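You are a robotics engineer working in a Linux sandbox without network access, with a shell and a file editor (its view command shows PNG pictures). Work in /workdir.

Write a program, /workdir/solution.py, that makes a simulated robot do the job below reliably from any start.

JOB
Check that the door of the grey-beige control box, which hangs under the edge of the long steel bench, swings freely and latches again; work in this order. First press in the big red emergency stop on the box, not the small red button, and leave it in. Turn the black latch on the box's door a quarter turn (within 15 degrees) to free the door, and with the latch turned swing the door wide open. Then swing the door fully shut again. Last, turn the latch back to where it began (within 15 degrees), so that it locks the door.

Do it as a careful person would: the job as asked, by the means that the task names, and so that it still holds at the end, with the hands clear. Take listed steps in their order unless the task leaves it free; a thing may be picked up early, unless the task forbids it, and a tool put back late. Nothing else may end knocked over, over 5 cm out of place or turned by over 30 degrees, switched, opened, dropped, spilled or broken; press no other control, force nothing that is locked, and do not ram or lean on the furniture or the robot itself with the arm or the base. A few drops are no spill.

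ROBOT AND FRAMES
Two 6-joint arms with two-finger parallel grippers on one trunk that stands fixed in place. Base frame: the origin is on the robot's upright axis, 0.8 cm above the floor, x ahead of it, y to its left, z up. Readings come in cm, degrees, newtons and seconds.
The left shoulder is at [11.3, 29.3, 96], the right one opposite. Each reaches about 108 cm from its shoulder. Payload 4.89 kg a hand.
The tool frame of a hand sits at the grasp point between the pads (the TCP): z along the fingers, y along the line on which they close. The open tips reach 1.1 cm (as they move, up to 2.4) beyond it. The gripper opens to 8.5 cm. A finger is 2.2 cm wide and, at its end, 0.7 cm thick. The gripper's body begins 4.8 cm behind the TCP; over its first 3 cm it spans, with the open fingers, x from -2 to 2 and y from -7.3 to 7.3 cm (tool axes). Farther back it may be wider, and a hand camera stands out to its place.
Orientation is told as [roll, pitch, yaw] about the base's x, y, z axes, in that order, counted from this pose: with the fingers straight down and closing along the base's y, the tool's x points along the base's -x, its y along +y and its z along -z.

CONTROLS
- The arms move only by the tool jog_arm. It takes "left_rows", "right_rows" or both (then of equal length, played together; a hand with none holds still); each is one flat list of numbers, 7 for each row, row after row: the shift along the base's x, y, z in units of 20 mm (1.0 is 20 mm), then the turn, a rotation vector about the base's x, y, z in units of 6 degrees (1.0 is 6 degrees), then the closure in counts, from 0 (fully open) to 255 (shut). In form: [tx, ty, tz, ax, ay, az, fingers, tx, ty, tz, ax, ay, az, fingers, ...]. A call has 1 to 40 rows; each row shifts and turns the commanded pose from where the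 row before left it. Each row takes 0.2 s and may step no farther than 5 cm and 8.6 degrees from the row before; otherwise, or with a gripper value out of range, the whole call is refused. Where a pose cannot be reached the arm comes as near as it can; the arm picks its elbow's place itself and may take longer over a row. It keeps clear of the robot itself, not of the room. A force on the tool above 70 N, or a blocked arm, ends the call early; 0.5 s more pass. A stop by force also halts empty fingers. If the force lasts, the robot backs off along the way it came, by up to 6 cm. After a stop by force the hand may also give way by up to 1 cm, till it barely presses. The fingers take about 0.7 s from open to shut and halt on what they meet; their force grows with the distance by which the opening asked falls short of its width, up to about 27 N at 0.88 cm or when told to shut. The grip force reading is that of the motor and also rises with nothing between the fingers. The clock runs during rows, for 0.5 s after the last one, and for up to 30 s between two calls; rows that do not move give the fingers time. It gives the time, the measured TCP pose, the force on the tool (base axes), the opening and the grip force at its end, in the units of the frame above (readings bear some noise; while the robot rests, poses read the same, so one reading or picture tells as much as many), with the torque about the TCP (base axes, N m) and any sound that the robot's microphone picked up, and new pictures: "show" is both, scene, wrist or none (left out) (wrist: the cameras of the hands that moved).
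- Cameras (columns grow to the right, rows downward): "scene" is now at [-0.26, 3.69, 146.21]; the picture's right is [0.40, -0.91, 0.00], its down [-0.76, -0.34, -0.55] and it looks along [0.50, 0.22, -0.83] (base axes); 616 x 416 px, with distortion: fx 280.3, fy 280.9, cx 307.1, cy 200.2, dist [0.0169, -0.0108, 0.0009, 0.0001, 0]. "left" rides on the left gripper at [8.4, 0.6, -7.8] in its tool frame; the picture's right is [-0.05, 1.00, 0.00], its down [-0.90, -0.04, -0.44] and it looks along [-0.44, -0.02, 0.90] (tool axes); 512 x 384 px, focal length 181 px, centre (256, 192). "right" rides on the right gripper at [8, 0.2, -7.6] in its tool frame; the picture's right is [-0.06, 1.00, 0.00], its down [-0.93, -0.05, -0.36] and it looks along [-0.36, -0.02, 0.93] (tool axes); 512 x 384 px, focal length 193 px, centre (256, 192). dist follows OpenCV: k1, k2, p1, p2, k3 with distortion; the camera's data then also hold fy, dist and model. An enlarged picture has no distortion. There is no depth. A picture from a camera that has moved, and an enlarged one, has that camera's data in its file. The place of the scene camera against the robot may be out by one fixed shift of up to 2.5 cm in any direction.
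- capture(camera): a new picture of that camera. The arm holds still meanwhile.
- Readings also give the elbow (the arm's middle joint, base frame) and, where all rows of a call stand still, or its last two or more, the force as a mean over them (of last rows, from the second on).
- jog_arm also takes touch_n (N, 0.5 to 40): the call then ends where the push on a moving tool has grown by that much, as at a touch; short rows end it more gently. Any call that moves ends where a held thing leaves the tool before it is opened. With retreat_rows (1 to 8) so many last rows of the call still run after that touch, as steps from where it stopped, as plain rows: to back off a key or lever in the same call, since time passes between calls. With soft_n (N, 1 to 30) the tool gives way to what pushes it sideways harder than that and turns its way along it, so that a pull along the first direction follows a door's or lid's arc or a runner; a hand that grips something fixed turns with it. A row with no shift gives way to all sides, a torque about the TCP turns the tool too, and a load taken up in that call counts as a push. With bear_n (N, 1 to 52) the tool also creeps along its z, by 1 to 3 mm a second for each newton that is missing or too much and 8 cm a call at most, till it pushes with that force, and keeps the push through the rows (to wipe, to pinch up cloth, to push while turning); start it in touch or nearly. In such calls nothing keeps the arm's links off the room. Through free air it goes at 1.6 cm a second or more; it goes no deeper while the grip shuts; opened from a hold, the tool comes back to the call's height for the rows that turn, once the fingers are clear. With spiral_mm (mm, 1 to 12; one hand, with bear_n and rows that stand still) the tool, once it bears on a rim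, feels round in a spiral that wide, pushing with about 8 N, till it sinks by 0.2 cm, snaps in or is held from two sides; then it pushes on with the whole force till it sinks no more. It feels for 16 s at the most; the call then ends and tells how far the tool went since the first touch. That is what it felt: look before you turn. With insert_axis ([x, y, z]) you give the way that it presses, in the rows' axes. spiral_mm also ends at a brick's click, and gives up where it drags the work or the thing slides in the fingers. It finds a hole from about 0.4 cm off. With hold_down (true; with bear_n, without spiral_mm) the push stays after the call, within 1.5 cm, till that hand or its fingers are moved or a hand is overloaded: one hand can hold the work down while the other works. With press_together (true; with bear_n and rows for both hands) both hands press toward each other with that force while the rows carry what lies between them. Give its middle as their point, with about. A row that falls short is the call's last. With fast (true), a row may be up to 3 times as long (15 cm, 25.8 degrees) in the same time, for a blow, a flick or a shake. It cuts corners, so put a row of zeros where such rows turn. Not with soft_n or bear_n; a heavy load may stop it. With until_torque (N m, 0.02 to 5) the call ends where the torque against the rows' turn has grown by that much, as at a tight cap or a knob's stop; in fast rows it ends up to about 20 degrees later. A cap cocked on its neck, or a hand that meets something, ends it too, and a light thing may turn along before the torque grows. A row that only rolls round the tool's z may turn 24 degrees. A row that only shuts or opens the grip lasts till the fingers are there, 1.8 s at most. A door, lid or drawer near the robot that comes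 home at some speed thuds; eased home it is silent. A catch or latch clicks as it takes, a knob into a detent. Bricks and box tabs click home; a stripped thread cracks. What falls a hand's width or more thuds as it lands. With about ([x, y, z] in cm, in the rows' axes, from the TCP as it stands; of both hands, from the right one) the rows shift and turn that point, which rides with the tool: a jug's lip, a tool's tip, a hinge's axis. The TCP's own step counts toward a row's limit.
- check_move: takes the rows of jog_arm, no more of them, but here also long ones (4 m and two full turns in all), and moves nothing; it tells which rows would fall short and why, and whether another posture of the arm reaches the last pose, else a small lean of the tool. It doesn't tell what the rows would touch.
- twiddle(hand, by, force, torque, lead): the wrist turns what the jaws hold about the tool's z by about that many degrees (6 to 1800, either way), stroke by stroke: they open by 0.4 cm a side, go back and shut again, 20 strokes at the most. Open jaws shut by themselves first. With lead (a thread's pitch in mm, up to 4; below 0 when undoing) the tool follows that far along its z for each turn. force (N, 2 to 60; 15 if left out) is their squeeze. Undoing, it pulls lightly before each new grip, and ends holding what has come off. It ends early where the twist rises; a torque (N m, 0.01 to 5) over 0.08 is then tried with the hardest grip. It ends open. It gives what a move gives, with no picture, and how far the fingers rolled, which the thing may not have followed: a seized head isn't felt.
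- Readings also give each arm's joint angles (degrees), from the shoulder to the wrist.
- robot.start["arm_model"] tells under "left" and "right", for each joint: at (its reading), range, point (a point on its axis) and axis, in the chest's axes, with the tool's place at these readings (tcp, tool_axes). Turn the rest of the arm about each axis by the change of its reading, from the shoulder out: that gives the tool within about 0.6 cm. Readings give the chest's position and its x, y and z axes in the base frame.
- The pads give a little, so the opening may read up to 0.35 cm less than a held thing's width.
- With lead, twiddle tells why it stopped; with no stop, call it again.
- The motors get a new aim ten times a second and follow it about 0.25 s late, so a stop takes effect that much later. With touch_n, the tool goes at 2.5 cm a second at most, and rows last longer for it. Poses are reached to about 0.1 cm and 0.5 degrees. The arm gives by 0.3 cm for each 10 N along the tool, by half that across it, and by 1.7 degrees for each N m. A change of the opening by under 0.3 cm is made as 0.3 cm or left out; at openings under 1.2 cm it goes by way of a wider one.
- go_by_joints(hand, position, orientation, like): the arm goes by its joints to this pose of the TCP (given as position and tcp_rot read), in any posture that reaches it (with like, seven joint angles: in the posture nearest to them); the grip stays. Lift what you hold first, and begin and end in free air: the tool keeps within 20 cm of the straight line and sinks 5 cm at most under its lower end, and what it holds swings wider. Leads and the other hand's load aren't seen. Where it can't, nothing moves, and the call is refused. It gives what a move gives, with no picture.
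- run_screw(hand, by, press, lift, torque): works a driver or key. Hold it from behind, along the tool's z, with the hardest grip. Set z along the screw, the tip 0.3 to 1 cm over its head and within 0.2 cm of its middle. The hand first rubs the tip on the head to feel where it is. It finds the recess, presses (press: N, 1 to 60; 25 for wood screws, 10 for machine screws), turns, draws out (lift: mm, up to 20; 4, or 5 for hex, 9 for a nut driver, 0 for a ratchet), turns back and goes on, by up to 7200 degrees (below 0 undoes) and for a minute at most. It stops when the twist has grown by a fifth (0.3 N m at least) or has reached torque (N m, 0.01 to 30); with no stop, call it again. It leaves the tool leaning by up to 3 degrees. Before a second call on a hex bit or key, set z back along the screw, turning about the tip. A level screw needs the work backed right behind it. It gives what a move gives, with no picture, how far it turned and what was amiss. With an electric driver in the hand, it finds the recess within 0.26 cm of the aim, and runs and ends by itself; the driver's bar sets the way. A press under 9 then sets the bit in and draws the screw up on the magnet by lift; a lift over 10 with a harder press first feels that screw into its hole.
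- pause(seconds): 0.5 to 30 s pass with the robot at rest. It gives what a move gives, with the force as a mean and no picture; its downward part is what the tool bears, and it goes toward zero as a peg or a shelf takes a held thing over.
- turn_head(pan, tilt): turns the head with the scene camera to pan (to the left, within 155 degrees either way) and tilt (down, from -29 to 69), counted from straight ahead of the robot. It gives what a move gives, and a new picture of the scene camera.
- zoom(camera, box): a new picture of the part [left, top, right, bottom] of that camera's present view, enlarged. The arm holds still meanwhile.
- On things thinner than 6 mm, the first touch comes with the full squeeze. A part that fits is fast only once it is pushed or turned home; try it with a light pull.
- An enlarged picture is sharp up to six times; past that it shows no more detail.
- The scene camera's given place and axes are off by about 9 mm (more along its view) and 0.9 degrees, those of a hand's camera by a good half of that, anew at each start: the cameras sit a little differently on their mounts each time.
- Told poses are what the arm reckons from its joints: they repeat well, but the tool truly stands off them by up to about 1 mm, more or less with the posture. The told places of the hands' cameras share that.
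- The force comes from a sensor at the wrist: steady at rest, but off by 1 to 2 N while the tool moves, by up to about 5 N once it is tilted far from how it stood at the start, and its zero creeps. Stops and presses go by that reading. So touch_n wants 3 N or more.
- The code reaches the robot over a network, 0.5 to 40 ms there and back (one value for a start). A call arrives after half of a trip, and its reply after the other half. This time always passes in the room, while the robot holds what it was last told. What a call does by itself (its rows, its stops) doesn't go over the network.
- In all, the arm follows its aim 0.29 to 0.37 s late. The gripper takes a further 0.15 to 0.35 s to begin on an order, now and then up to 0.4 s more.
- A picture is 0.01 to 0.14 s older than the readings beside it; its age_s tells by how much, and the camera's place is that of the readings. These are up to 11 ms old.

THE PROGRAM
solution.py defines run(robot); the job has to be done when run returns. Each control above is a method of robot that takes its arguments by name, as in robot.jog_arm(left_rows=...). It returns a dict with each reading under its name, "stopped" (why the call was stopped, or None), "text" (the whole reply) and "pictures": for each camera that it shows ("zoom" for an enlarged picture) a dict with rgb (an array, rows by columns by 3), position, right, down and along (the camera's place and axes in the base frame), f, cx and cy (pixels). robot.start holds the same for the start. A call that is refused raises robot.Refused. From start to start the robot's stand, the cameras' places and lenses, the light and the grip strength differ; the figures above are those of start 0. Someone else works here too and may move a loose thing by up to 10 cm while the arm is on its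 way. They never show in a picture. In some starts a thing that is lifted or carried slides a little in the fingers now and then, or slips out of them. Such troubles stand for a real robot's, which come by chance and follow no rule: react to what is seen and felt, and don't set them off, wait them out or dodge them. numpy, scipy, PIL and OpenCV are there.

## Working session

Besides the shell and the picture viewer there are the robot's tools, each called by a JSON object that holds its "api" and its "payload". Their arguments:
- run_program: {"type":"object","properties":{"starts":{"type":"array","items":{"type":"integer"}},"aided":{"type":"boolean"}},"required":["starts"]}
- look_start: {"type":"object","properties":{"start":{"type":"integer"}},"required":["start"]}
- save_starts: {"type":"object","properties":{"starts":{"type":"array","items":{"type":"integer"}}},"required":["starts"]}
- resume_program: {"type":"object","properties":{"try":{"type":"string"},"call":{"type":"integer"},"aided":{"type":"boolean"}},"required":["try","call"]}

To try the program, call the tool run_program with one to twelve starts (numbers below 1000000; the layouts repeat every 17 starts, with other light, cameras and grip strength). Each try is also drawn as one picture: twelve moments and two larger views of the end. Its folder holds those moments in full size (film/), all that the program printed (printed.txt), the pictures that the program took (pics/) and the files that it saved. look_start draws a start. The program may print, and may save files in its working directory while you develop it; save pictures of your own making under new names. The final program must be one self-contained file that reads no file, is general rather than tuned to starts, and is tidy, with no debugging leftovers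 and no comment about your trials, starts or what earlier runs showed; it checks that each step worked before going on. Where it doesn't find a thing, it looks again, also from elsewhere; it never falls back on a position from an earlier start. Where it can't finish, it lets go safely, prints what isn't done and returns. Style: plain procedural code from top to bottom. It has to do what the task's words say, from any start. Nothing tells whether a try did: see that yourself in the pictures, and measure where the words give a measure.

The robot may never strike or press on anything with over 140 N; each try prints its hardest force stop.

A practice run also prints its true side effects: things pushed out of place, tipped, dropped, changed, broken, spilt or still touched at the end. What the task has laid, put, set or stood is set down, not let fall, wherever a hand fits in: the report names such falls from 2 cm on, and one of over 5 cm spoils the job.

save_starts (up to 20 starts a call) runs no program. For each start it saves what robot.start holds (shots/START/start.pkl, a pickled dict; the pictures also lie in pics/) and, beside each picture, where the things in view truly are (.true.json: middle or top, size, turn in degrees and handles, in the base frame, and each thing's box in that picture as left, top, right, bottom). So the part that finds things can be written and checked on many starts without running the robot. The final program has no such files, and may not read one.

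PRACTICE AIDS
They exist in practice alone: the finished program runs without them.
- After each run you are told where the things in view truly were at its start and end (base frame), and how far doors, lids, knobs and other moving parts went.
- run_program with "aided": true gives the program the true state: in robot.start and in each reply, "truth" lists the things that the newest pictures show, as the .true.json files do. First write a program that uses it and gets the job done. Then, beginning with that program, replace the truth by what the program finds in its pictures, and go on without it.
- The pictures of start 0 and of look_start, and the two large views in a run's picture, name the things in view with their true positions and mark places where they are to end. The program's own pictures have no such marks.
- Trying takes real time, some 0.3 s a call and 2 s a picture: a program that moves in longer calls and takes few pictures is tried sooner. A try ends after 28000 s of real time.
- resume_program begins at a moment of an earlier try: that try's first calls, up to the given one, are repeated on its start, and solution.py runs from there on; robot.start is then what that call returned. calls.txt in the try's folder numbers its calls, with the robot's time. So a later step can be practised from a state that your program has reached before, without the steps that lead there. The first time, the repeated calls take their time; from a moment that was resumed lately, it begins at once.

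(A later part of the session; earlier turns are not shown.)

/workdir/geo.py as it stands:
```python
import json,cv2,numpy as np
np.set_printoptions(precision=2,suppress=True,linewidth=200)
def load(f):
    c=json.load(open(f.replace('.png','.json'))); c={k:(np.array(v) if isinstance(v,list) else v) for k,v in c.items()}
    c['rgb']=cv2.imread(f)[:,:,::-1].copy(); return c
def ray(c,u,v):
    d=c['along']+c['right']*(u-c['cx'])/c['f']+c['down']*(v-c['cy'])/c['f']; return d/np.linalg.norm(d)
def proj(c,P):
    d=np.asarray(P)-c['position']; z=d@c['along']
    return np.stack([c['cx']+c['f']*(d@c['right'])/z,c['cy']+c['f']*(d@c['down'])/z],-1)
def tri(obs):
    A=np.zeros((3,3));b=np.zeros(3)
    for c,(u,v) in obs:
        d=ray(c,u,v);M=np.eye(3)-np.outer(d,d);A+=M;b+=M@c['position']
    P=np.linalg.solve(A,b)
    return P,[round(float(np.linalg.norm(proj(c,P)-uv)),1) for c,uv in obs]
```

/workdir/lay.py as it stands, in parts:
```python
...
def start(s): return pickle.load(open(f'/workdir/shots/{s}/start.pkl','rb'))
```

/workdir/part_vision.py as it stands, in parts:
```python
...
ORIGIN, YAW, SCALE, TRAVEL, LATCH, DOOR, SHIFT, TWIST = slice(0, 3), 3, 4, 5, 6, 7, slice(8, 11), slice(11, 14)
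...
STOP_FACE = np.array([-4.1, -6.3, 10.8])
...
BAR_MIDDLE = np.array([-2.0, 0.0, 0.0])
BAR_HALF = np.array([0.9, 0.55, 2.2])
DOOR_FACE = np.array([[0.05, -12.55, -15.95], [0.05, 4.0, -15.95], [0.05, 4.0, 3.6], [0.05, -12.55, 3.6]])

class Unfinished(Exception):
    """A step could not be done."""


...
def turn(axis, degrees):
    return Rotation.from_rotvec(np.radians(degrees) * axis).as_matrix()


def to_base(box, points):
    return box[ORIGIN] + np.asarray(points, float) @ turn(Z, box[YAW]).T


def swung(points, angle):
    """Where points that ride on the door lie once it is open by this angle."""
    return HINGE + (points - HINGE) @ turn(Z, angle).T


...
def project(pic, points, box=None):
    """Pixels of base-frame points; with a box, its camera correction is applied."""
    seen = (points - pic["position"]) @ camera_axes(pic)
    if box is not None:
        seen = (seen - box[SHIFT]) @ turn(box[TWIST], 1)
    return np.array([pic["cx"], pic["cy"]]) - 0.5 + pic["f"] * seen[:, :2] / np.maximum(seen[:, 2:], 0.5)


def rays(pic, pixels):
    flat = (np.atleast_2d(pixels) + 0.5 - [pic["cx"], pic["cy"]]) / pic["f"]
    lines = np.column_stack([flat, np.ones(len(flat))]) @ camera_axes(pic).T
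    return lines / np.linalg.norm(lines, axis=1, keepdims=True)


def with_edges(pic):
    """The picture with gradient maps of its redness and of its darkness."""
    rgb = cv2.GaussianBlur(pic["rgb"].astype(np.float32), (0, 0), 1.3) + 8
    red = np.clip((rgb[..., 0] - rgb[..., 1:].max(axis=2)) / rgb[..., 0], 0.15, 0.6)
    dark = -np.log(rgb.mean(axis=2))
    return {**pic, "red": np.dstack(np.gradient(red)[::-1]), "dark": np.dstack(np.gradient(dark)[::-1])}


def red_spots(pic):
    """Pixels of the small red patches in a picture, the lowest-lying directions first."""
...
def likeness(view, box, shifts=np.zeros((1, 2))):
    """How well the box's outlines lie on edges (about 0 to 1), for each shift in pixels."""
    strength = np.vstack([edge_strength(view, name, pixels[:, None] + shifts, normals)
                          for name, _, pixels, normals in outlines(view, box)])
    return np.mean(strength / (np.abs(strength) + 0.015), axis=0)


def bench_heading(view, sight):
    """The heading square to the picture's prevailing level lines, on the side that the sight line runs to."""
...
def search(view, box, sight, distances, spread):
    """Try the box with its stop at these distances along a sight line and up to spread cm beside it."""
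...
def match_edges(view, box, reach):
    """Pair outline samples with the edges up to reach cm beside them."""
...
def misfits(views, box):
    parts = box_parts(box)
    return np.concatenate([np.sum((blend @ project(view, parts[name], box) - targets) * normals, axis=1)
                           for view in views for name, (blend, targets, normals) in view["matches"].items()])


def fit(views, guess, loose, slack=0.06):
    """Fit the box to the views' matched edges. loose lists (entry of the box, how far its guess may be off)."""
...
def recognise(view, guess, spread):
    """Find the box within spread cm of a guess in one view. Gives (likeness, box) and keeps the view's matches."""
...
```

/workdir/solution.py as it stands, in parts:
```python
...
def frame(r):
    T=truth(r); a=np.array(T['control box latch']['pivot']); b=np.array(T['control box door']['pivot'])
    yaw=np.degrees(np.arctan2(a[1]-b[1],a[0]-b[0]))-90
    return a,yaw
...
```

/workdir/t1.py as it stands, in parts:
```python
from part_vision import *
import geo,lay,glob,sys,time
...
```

```bash
cd /workdir; cat > part_motion.py <<'EOF'


# ---------------------------------------------------------------- moving an arm

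def tool_axes(pitch, roll):
    """Fingers along +x and pitched down; the camera is on top at roll 0, right at 90 and below at 180."""
    return turn(Y, pitch) @ np.column_stack([Z, -Y, X]) @ turn(Z, roll)


def pose_at(box, point, axes):
    return to_base(box, point), turn(Z, box[YAW]) @ axes


def backed(pose, distance):
    return pose[0] - distance * pose[1][:, 2], pose[1]


def read_pose(reply, hand):
    told = Rotation.from_euler("xyz", reply[hand + "_tcp_rot"], degrees=True)
    return np.array(reply[hand + "_position"], float), told.as_matrix() @ FINGERS_DOWN


def difference(start, end):
    """The shift and the rotation vector that lead from one pose to another."""
    return end[0] - start[0], Rotation.from_matrix(end[1] @ start[1].T).as_rotvec(degrees=True)


def rows_between(start, end, grip, step, spin):
    shift, twist = difference(start, end)
    count = max(1, int(np.ceil(max(np.linalg.norm(shift) / step, np.linalg.norm(twist) / spin))))
    return [[*(shift / count / 2), *(twist / count / 6), grip]] * count


def still(grip):
    return [[0, 0, 0, 0, 0, 0, grip]] * 2


def sense(arm, reply):
    hand = arm["hand"]
    arm.update(pose=read_pose(reply, hand), force=np.array(reply[hand + "_ft_force"]), opening=reply[hand + "_opening"])


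def jog(robot, arm, rows, **options):
    """Play any number of rows. Gives why they were stopped, or None."""
    for first in range(0, len(rows), 40):
        flat = [float(value) for row in rows[first:first + 40] for value in row]
        reply = robot.jog_arm(**{arm["hand"] + "_rows": flat}, **options)
        sense(arm, reply)
        if reply["stopped"]:
            return reply["stopped"]
    return None


def move(robot, arm, pose, grip=SHUT):
    """Go to a pose through free air, stopping at any touch."""
    for _ in range(3):
        stopped = jog(robot, arm, rows_between(arm["pose"], pose, grip, 2.5, 6) + still(grip), touch_n=14)
        shift, twist = difference(arm["pose"], pose)
        if not stopped and np.linalg.norm(shift) < 0.2 and np.linalg.norm(twist) < 1:
            break
    if stopped or np.linalg.norm(shift) > 1 or np.linalg.norm(twist) > 3:
        raise Unfinished(f"the {arm['hand']} hand did not get to {np.round(pose[0], 1)}: {stopped or 'out of reach'}")
    arm["aim"] = pose


def creep(robot, arm, direction, distance, force):
    """Go slowly with shut fingers till they push with this force. Gives whether they did."""
    end = (arm["pose"][0] + distance * direction, arm["pose"][1])
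    return bool(jog(robot, arm, rows_between(arm["pose"], end, SHUT, 0.1, 6), touch_n=force))


def guide(robot, arm, poses, step=0.6, **options):
    """Lead the held latch through these poses, and check that it came along."""
    rows = []
    for pose in poses:
        rows += rows_between(arm["aim"], pose, SHUT, step, 4)
        arm["aim"] = pose
    stopped = jog(robot, arm, rows + still(SHUT), **options)
    shift, twist = difference(arm["pose"], arm["aim"])
    if not BAR_GRIP[0] < arm["opening"] < BAR_GRIP[1]:
        raise Unfinished("the latch is not between the fingers")
    if stopped or np.linalg.norm(shift) > 1.3 or np.linalg.norm(twist) > 6:
        raise Unfinished(f"the latch did not follow: {stopped or 'the hand fell short'}")


def let_go(robot, arm):
    """Open the fingers and draw them straight back."""
    jog(robot, arm, still(AJAR))
    jog(robot, arm, rows_between(arm["pose"], backed(arm["pose"], 6), AJAR, 1, 6) + still(AJAR), touch_n=14)


# ---------------------------------------------------------------- finding the box

def enlarge(robot, camera, pic, pixels):
    """An enlarged picture of the part of pic that holds these pixels."""
    size = np.array(pic["rgb"].shape[1::-1])
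    low, high = np.clip(pixels.min(axis=0), 0, size), np.clip(pixels.max(axis=0), 0, size)
    half = size / 2 * np.clip(((high - low) / size).max(), 1 / 6, 0.95)
    middle = np.clip((low + high) / 2, half, size - half)
    part = [int(value) for value in (*(middle - half), *(middle + half))]
    return with_edges(robot.zoom(camera=camera, box=part)["pictures"]["zoom"])


def clear_the_view(robot, arms):
    """Lift both hands above the shoulders and swing them out to the sides."""
    for arm in arms:
        position, axes = arm["pose"]
        move(robot, arm, (np.array([position[0], position[1], max(position[2], PARKED[2])]), axes))
    for arm in sorted(arms, key=lambda arm: -arm["side"] * arm["pose"][0][1]):
        move(robot, arm, (PARKED * [1, arm["side"], 1], FINGERS_DOWN))


def spot_box(robot, camera, pic):
    """Examine a picture's red spots for the front of the box. Gives the best (likeness, box)."""
    best = (0.0, None)
    for spot in red_spots(pic)[:5]:
        sight = rays(pic, spot)[0]
        distances = [d for d in np.geomspace(50, 170, 100) if pic["position"][2] + d * sight[2] > 25]
        view = enlarge(robot, camera, pic, spot + np.array([[-56, -56], [56, 56]]))
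        guess = np.zeros(14)
        guess[SCALE], guess[YAW] = 1, bench_heading(view, sight)
        best = max(best, search(view, guess, sight, distances, 5), key=lambda found: found[0])
        if best[0] > SURE:
            break
    return best


def find_box(robot):
    """A rough place of the box, from the head's camera or else from those of the hands."""
    best = (0.0, None)
    ahead = robot.start["head pan, tilt"][0]
    for camera, pan in [("scene", ahead), ("left", None), ("right", None)] + [("scene", p) for p in (0, -45, 45, -90, 90)]:
        reply = robot.capture(camera=camera) if pan is None else robot.turn_head(pan=pan, tilt=47)
        best = max(best, spot_box(robot, camera, reply["pictures"][camera]), key=lambda found: found[0])
        if best[0] > SURE:
            break
    if best[0] < LIKELY:
        raise Unfinished("the control box was not found")
    return best[1]


def look(robot, arm, box, point, roll):
    """An enlarged view of the box's front from the hand, with the fingers at a point of the box frame."""
    move(robot, arm, pose_at(box, point, tool_axes(0, roll)))
    pic = robot.capture(camera=arm["hand"])["pictures"][arm["hand"]]
    front = [[-2, y, z] for y in (-17, 8) for z in (-20, 17)]
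    return enlarge(robot, arm["hand"], pic, project(pic, to_base(box, [*front, *swung(DOOR_FACE, box[DOOR])])))


def face_box(robot, arm, box):
    """Bring the wrist above the hand, as low work needs it, and lower the hand in front of the bench."""
    side = arm["side"]
    told = Rotation.from_matrix(tool_axes(50, 90) @ FINGERS_DOWN).as_euler("xyz", degrees=True)
    sense(arm, robot.go_by_joints(hand=arm["hand"], position=[44, 40 * side, 98], orientation=told.tolist(),
                                  like=[-20, 10, 0, 120, -10, -70, -90 * side]))
    move(robot, arm, pose_at(box, [-29, -8, 36], tool_axes(40, 90)))


def measure_box(robot, arm, rough):
    """Fit the box to views at different rolls of the hand, which also shows how the camera sits on it."""
    views, box = [], rough
    for point, roll in SURVEY:
        view = look(robot, arm, box, point, roll)
        if recognise(view, box, 3 if views else 7)[0] > SURE:
            views.append(view)
            box = fit(views, rough, [(ORIGIN, 5), (YAW, 3), (SCALE, 0.04), (LATCH, 20), (SHIFT, 0.6), (TWIST, 0.6)])
        if len(views) >= 3 and np.median(np.abs(misfits(views, box))) < 0.08:
            return box, views
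    raise Unfinished("the control box could not be measured from close by")


def inspect(robot, arm, box):
    """The box with its door, latch and stop as they are now seen to stand."""
    aside = -8 - 8 * np.sin(np.radians(box[DOOR]))
    for point in ([-23, aside, 1], [-27, aside - 3, -2], [-27, aside + 4, 3]):
        view = look(robot, arm, box, point, 90)
        seen = box.copy()
        for entry, values in ((TRAVEL, np.arange(0, 1.3, 0.1)), (DOOR, np.arange(0, 105, 0.5)), (LATCH, np.arange(-20, 110, 3))):
            trials = np.tile(seen, (len(values), 1))
            trials[:, entry] = values
            seen = max(trials, key=lambda trial: likeness(view, trial)[0])
        for reach in (0.4, 0.2):
            view["matches"] = match_edges(view, seen, reach)
            seen = fit([view], seen, [(TRAVEL, 0.5), (DOOR, 3), (LATCH, 10)])
        if likeness(view, seen)[0] > LIKELY:
            return seen
    raise Unfinished("the door and its latch could not be made out")


# ---------------------------------------------------------------- working the box

def press_stop(robot, arm, box):
    """Push the mushroom head in from a little below, harder each time till it is seen to stay in."""
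    touching = backed(pose_at(box, box[SCALE] * STOP_FACE, tool_axes(-12, 100)), FINGERTIP)
    for force in (15, 28, 40):
        move(robot, arm, backed(touching, 16))
        move(robot, arm, backed(touching, 2.5))
        creep(robot, arm, turn(Z, box[YAW]) @ X, 6.5, force)
        move(robot, arm, backed(touching, 8))
        box = inspect(robot, arm, box)
        if box[TRAVEL] > PRESSED:
            return box
    raise Unfinished("the emergency stop does not stay in")


def grip_pose(box, door, latch):
    """Where the hand holds the latch. There is no room for it to turn with the door, so the bar swivels
    between the pads, and the fingertips draw back along it to stay clear of its stem."""
    axes = turn(Z, door) @ tool_axes(0, min(180 - latch, ROLL_LIMIT)) @ turn(Y, SWIVEL * door)
    bar = box[SCALE] * swung(BAR_MIDDLE, door) - 0.15 * min(door / 45, 1) * axes[:, 0]
    return backed(pose_at(box, bar, axes), FINGERTIP - 0.55 + 0.85 * (door / 90) ** 2)


def feel_depth(robot, arm, box, views):
    """Correct the box's distance by a light touch on the front of the latch."""
    inward = turn(Z, box[YAW]) @ X
    front = to_base(box, box[SCALE] * (BAR_MIDDLE - BAR_HALF * X))
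    touching = backed((front, grip_pose(box, 0, box[LATCH])[1]), FINGERTIP)
    move(robot, arm, (to_base(box, [-14, -4, 0]), touching[1]))
    move(robot, arm, backed(touching, 2.5))
    if not creep(robot, arm, inward, 5, 5):
        raise Unfinished("the latch was not felt where it is seen")
    felt = box.copy()
    felt[ORIGIN] += inward * ((arm["pose"][0] - touching[0]) @ inward)
    move(robot, arm, backed(arm["pose"], 1.5))
    for view in views:
        view["matches"].pop("stop", None)
    return fit(views, felt, [(SHIFT, 2)])


def take_latch(robot, arm, box):
    holding = grip_pose(box, box[DOOR], box[LATCH])
    before = backed(holding, 3 + box[DOOR] / 20)
    move(robot, arm, (arm["pose"][0], holding[1]), AJAR)
    move(robot, arm, before, AJAR)
    move(robot, arm, holding, AJAR)
    arm["unloaded"] = arm["force"]
    jog(robot, arm, still(SHUT))
    guide(robot, arm, [])


def turn_latch(robot, arm, box, angle, press=0.0):
    """Turn the held latch to an angle, with the hand aimed press cm deeper to keep the door on its seat."""
    angles = np.linspace(box[LATCH], angle, 2 + int(abs(angle - box[LATCH]) / 3.5))[1:]
    box[LATCH] = angle
    guide(robot, arm, [backed(grip_pose(box, box[DOOR], a), -press) for a in angles], until_torque=1.2)


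def swing_door(robot, arm, box, angle, step=0.6):
    """Swing the door to an angle by its latch, checking the hold along the way."""
    for goal in np.linspace(box[DOOR], angle, 2 + int(abs(angle - box[DOOR]) / 24))[1:]:
        angles = np.linspace(box[DOOR], goal, 2 + int(abs(goal - box[DOOR]) / 2))[1:]
        box[DOOR] = goal
        guide(robot, arm, [grip_pose(box, a, box[LATCH]) for a in angles], step, touch_n=35)


def shut_door(robot, arm, box):
    """Ease the door home. Gives how much deeper the hand had to aim till it felt the door's seat."""
    swing_door(robot, arm, box, min(box[DOOR], 5))
    swing_door(robot, arm, box, 0, step=0.1)
    home = grip_pose(box, 0, box[LATCH])
    inward = home[1][:, 2]
    for press in np.arange(0.15, 1.1, 0.15):
        before = arm["pose"][0]
        guide(robot, arm, [backed(home, -press)])
        if (arm["unloaded"] - arm["force"]) @ inward > 7 and (arm["pose"][0] - before) @ inward < 0.06:
            return press
    raise Unfinished("the door was not felt to come home")


def work_door(robot, arm, box, began, todo):
    """With one hold on the latch, do what is left of unlatching, opening, shutting and latching."""
    take_latch(robot, arm, box)
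    if OPENING in todo or box[DOOR] > 0:
        turn_latch(robot, arm, box, QUARTER)
    if OPENING in todo:
        swing_door(robot, arm, box, WIDE)
        todo.remove(OPENING)
    press = shut_door(robot, arm, box)
    turn_latch(robot, arm, box, began, press)


def check_door(robot, arm, box, todo):
    """Work the door and look at the result; after a lost hold, go on from how things are seen to stand."""
    began = box[LATCH]
    for _ in range(4):
        if box[DOOR] < CLOSED:
            box[DOOR] = 0
        try:
            work_door(robot, arm, box, began, todo)
        except Unfinished as trouble:
            print(f"Letting go to look again: {trouble}")
        let_go(robot, arm)
        box = inspect(robot, arm, box)
        if OPENING in todo and box[DOOR] > WIDE - 8:
            todo.remove(OPENING)
        if OPENING not in todo and box[DOOR] < CLOSED and abs(box[LATCH] - began) < 11:
            todo.remove(LATCHING)
            return box
    raise Unfinished(f"the door stands at {box[DOOR]:.0f} degrees and its latch at {box[LATCH]:.0f}")


def run(robot):
    arms = [{"hand": "left", "side": 1}, {"hand": "right", "side": -1}]
    for arm in arms:
        sense(arm, robot.start)
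    todo = [STOPPING, OPENING, LATCHING]
    worker = None
    try:
        clear_the_view(robot, arms)
        box = find_box(robot)
        worker = max(arms, key=lambda arm: arm["side"] * to_base(box, WRIST_AT_WORK)[1])
        face_box(robot, worker, box)
        box, views = measure_box(robot, worker, box)
        box = press_stop(robot, worker, box)
        todo.remove(STOPPING)
        box = feel_depth(robot, worker, box, views)
        box = check_door(robot, worker, box, todo)
        if box[TRAVEL] < PRESSED:
            todo.append(STOPPING)
            raise Unfinished("the emergency stop has come out again")
        print(f"Done: stop in by {box[TRAVEL]:.1f} cm, door at {box[DOOR]:.1f} degrees, latch at {box[LATCH]:.1f}.")
    except (Unfinished, robot.Refused) as trouble:
        print(f"Stopped: {trouble}. Not done: {'; '.join(todo)}.")
        if worker is not None:
            let_go(robot, worker)
EOF
python3 - <<'EOF'
s=open('/workdir/part_vision.py').read()
s=s.replace('''

class Unfinished''','''
# The hands.
FINGERS_DOWN = np.diag([-1.0, 1.0, -1.0])
FINGERTIP = 2.4                  # reach of the shut fingers beyond the TCP
ROLL_LIMIT = 174                 # the last joint ends just short of half a turn
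SHUT, AJAR = 255, 160            # closures
BAR_GRIP = (0.9, 1.8)            # openings at which the latch's bar is held by its flanks
PARKED = np.array([34.0, 66.0, 100.0])

# Places of the working arm in the box frame. The survey lists points and rolls to look from; three will do.
WRIST_AT_WORK = [-32, -4, 0]
SURVEY = [([-27, -8, 2], 90), ([-25, -6, -3], 0), ([-25, -8, 4], 170),
          ([-29, -12, 0], 90), ([-28, -9, -2], 20), ([-28, -5, 5], 160)]

SURE, LIKELY = 0.5, 0.36         # likenesses of a view to the box
PRESSED = 0.55                   # travel of the stop from which it counts as in
QUARTER = 90                     # angle of the latch that frees the door
WIDE, CLOSED = 92, 1.5           # angles of the door
SWIVEL = 0.85                    # share of the door's turn that the hand does not follow

STOPPING = "pressing the emergency stop"
OPENING = "unlatching the door and swinging it open"
LATCHING = "shutting and latching the door"


class Unfinished''')
open('/workdir/part_vision.py','w').write(s)
EOF
cat part_vision.py part_motion.py > sol.py; rm part_motion.py; cat > dbg.py <<'EOF'


def _wrap(name):
    f=globals()[name]
    def g(*a,**k):
        r=f(*a,**k)
        with open('log.txt','a') as o:
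            np.set_printoptions(precision=2,suppress=True,linewidth=250)
            if name=='sense':
                q=a[1]; print('S',a[0]['hand'],q['clock'],*a[0]['pose'][0],*a[0]['force'],a[0]['opening'],q.get('heard'),str(q['stopped'])[:70],file=o)
            elif name in('search','recognise'): print(name,round(float(r[0]),2),*r[1][:8],file=o)
            elif name=='measure_box': print(name,round(float(np.median(np.abs(misfits(r[1],r[0])))),3),*r[0][:8],file=o)
            else: print(name,0,*r[:8],file=o)
        return r
    globals()[name]=g
for _n in ('sense','search','recognise','find_box','measure_box','inspect','feel_depth'): _wrap(_n)
EOF
cat sol.py dbg.py > solution.py; python3 -c "import sol"; sed -i 's/part_vision/sol/' t1.py calib.py; rm part_vision.py
```

```text
(no output)
```

{"api": "run_program", "payload": {"starts": [3,11,23]}}

```text
start 3: the program ran to its end; ended at 219 s after 58 calls; force stops 0; side effects: none; picture: runs/009_start3/film.png
truly, at the start (base frame, cm): line control box emergency stop middle [70.9, 18.0, 63.7], slid to 0.0 (shut 0.0, open 0.9); control box latch middle [73.1, 24.4, 53.0], turned to 0.0 degrees (shut 0.0, open 90.0); control box door middle [74.6, 20.1, 46.7], turned to 0.0 degrees (shut 0.0, open 100.0); card scrap middle [66.7, 56.9, 80.8], turned -28.0 degrees; carton blank middle [71.3, -14.6, 81.0], turned -87.0 degrees; snapped rubber band middle [64.2, 39.0, 80.9]; tape measure middle [74.9, 46.7, 82.5], turned -121.0 degrees; carton blank middle [71.3, -15.5, 81.3], turned -87.0 degrees; carton blank middle [71.7, -15.2, 80.8], turned -88.0 degrees; carton blank middle [74.3, 0.4, 81.4], turned -168.0 degrees; carton blank middle [74.3, 0.7, 81.3], turned -171.0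 degrees; carton blank middle [74.3, 1.0, 81.1], turned -174.0 degrees; carton blank middle [74.3, 1.3, 80.9], turned -177.0 degrees; card scrap middle [73.3, 62.9, 80.8], turned -64.0 degrees; snapped rubber band middle [77.9, 37.5, 80.8]; drive shaft middle [68.2, -23.9, 60.7], turned to 0.0 degrees (shut 0.0, open 360.0)
truly, at the end (base frame, cm): line control box emergency stop middle [71.8, 18.0, 63.7], slid to 0.9 (shut 0.0, open 0.9); control box latch middle [73.1, 24.4, 52.9], turned to 6.5 degrees (shut 0.0, open 90.0); control box door middle [74.6, 20.1, 46.7], turned to 0.0 degrees (shut 0.0, open 100.0); line drive button middle [73.1, 22.5, 63.4], slid to -0.0 (shut 0.0, open 0.4); inner plug middle [64.6, -54.9, 81.7], turned 179.0 degrees; cardboard pad middle [76.5, 22.4, 80.9], turned 179.0 degrees; carton blank middle [74.3, 1.3, 80.9], turned -177.0 degrees; carton blank middle [74.3, 1.0, 81.1], turned -174.0 degrees; carton blank middle [74.3, 0.7, 81.3], turned -171.0 degrees; carton blank middle [74.3, 0.4, 81.4], turned -168.0 degrees; drive shaft middle [68.2, -23.9, 60.7], turned to 0.0 degrees (shut 0.0, open 360.0)
truly, parts that move: line control box emergency stop slides from 0 (shut) to 9 (open) mm: 0 at the start, 0 to 9 on the way, 9 at the end; control box latch turns from 0 (shut) to 90 (open) degrees: 0 at the start, 0 to 89.9 on the way, 6.5 at the end; control box door turns from 0 (shut) to 100 (open) degrees: 0 at the start, 0 to 90.9 on the way, 0 at the end; drive shaft turns from 0 (shut) to 360 (open) degrees: 0 at the start, 0 to 0 on the way, 0 at the end; line drive button slides from 0 (shut) to 4 (open) mm: -0 at the start, -0 to -0 on the way, -0 at the end; line control box isolator switch turns from 0 (shut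) to 90 (open) degrees: 90 at the start, 90 to 90 on the way, 90 at the end
Done: stop in by 0.9 cm, door at 0.6 degrees, latch at 6.9.

start 11: the program ran to its end; ended at 214 s after 53 calls; force stops 0; side effects: none; picture: runs/009_start11/film.png
truly, at the start (base frame, cm): line control box emergency stop middle [88.0, 29.4, 63.7], slid to 0.0 (shut 0.0, open 0.9); control box latch middle [90.7, 35.6, 52.9], turned to 0.0 degrees (shut 0.0, open 90.0); control box door middle [91.8, 31.2, 46.6], turned to 0.0 degrees (shut 0.0, open 100.0); carton blank middle [85.7, -4.1, 81.3], turned -91.0 degrees; carton blank middle [90.4, 10.8, 81.4], turned -167.0 degrees; carton blank middle [90.4, 11.1, 81.3], turned -170.0 degrees; carton blank middle [90.4, 11.4, 81.0], turned -173.0 degrees; carton blank middle [90.4, 11.7, 80.8], turned -176.0 degrees; drive shaft middle [82.0, -12.2, 60.6], turned to 0.0 degrees (shut 0.0, open 360.0); carton blank middle [99.9, -2.4, 81.0], turned 180.0 degrees; carton blank middle [90.9, -23.3, 80.9], turned -154.0 degrees; cardboard pad middle [93.9, 33.4, 80.9], turned 175.0 degrees; line drive button middle [90.5, 33.7, 63.4], slid to -0.0 (shut 0.0, open 0.4)
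truly, at the end (base frame, cm): line control box emergency stop middle [88.9, 29.3, 63.7], slid to 0.9 (shut 0.0, open 0.9); control box latch middle [90.7, 35.6, 52.9], turned to 6.7 degrees (shut 0.0, open 90.0); control box door middle [91.8, 31.2, 46.6], turned to 0.0 degrees (shut 0.0, open 100.0); line drive button middle [90.5, 33.7, 63.4], slid to -0.0 (shut 0.0, open 0.4); cardboard pad middle [93.9, 33.4, 80.9], turned 175.0 degrees; carton blank middle [90.4, 11.7, 80.8], turned -176.0 degrees; carton blank middle [90.4, 11.4, 81.0], turned -173.0 degrees; carton blank middle [90.4, 11.1, 81.3], turned -170.0 degrees; carton blank middle [90.4, 10.8, 81.4], turned -167.0 degrees; drive shaft middle [82.0, -12.2, 60.6], turned to 0.0 degrees (shut 0.0, open 360.0)
truly, parts that move: line control box emergency stop slides from 0 (shut) to 9 (open) mm: 0 at the start, 0 to 9 on the way, 9 at the end; control box latch turns from 0 (shut) to 90 (open) degrees: 0 at the start, 0 to 90 on the way, 6.7 at the end; control box door turns from 0 (shut) to 100 (open) degrees: 0 at the start, 0 to 91.7 on the way, 0 at the end; drive shaft turns from 0 (shut) to 360 (open) degrees: 0 at the start, 0 to 0 on the way, 0 at the end; line drive button slides from 0 (shut) to 4 (open) mm: -0 at the start, -0 to -0 on the way, -0 at the end; line control box isolator switch turns from 0 (shut) to 90 (open) degrees: 90 at the start, 90 to 90 on the way, 90 at the end
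Done: stop in by 0.9 cm, door at 0.2 degrees, latch at 7.3.

start 23: the program ran to its end; ended at 213 s after 53 calls; force stops 0; side effects: none; picture: runs/009_start23/film.png
truly, at the start (base frame, cm): line control box emergency stop middle [71.6, -60.9, 62.8], slid to 0.0 (shut 0.0, open 0.9); control box latch middle [78.0, -58.5, 52.0], turned to 0.0 degrees (shut 0.0, open 90.0); control box door middle [75.6, -62.4, 45.7], turned to 0.0 degrees (shut 0.0, open 100.0); carton blank middle [46.9, -82.3, 80.1], turned -137.0 degrees; carton blank middle [46.2, -82.8, 80.3], turned -137.0 degrees; carton blank middle [46.8, -82.9, 79.8], turned -138.0 degrees; carton blank middle [60.4, -74.9, 80.4], turned 142.0 degrees; carton blank middle [60.6, -74.7, 80.3], turned 139.0 degrees; carton blank middle [60.8, -74.5, 80.1], turned 136.0 degrees; carton blank middle [61.0, -74.3, 79.9], turned 134.0 degrees; carton blank middle [54.7, -88.2, 79.9], turned 140.0 degrees; carton blank middle [54.5, -88.7, 80.1], turned 136.0 degrees; drive shaft middle [37.9, -85.9, 59.7], turned to 0.0 degrees (shut 0.0, open 360.0); cardboard pad middle [78.6, -62.3, 80.0], turned 129.0 degrees; carton blank middle [37.6, -99.6, 79.9], turned 154.0 degrees
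truly, at the end (base frame, cm): line control box emergency stop middle [72.2, -61.6, 62.8], slid to 0.9 (shut 0.0, open 0.9); control box latch middle [78.0, -58.5, 52.0], turned to 6.3 degrees (shut 0.0, open 90.0); control box door middle [75.6, -62.4, 45.7], turned to 0.0 degrees (shut 0.0, open 100.0); line drive button middle [76.4, -59.7, 62.5], slid to -0.0 (shut 0.0, open 0.4); cardboard pad middle [78.6, -62.3, 80.0], turned 129.0 degrees; carton blank middle [61.0, -74.3, 79.9], turned 134.0 degrees; carton blank middle [60.8, -74.5, 80.1], turned 136.0 degrees; carton blank middle [60.6, -74.7, 80.3], turned 139.0 degrees; carton blank middle [60.4, -74.9, 80.4], turned 142.0 degrees; drive shaft middle [37.9, -85.9, 59.7], turned to 0.0 degrees (shut 0.0, open 360.0)
truly, parts that move: line control box emergency stop slides from 0 (shut) to 9 (open) mm: 0 at the start, 0 to 9 on the way, 9 at the end; control box latch turns from 0 (shut) to 90 (open) degrees: 0 at the start, 0 to 90 on the way, 6.3 at the end; control box door turns from 0 (shut) to 100 (open) degrees: 0 at the start, 0 to 91 on the way, 0 at the end; drive shaft turns from 0 (shut) to 360 (open) degrees: 0 at the start, 0 to 0 on the way, 0 at the end; line drive button slides from 0 (shut) to 4 (open) mm: -0 at the start, -0 to -0 on the way, -0 at the end; line control box isolator switch turns from 0 (shut) to 90 (open) degrees: 90 at the start, 90 to 90 on the way, 90 at the end
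Done: stop in by 0.9 cm, door at 0.5 degrees, latch at 6.1.
```

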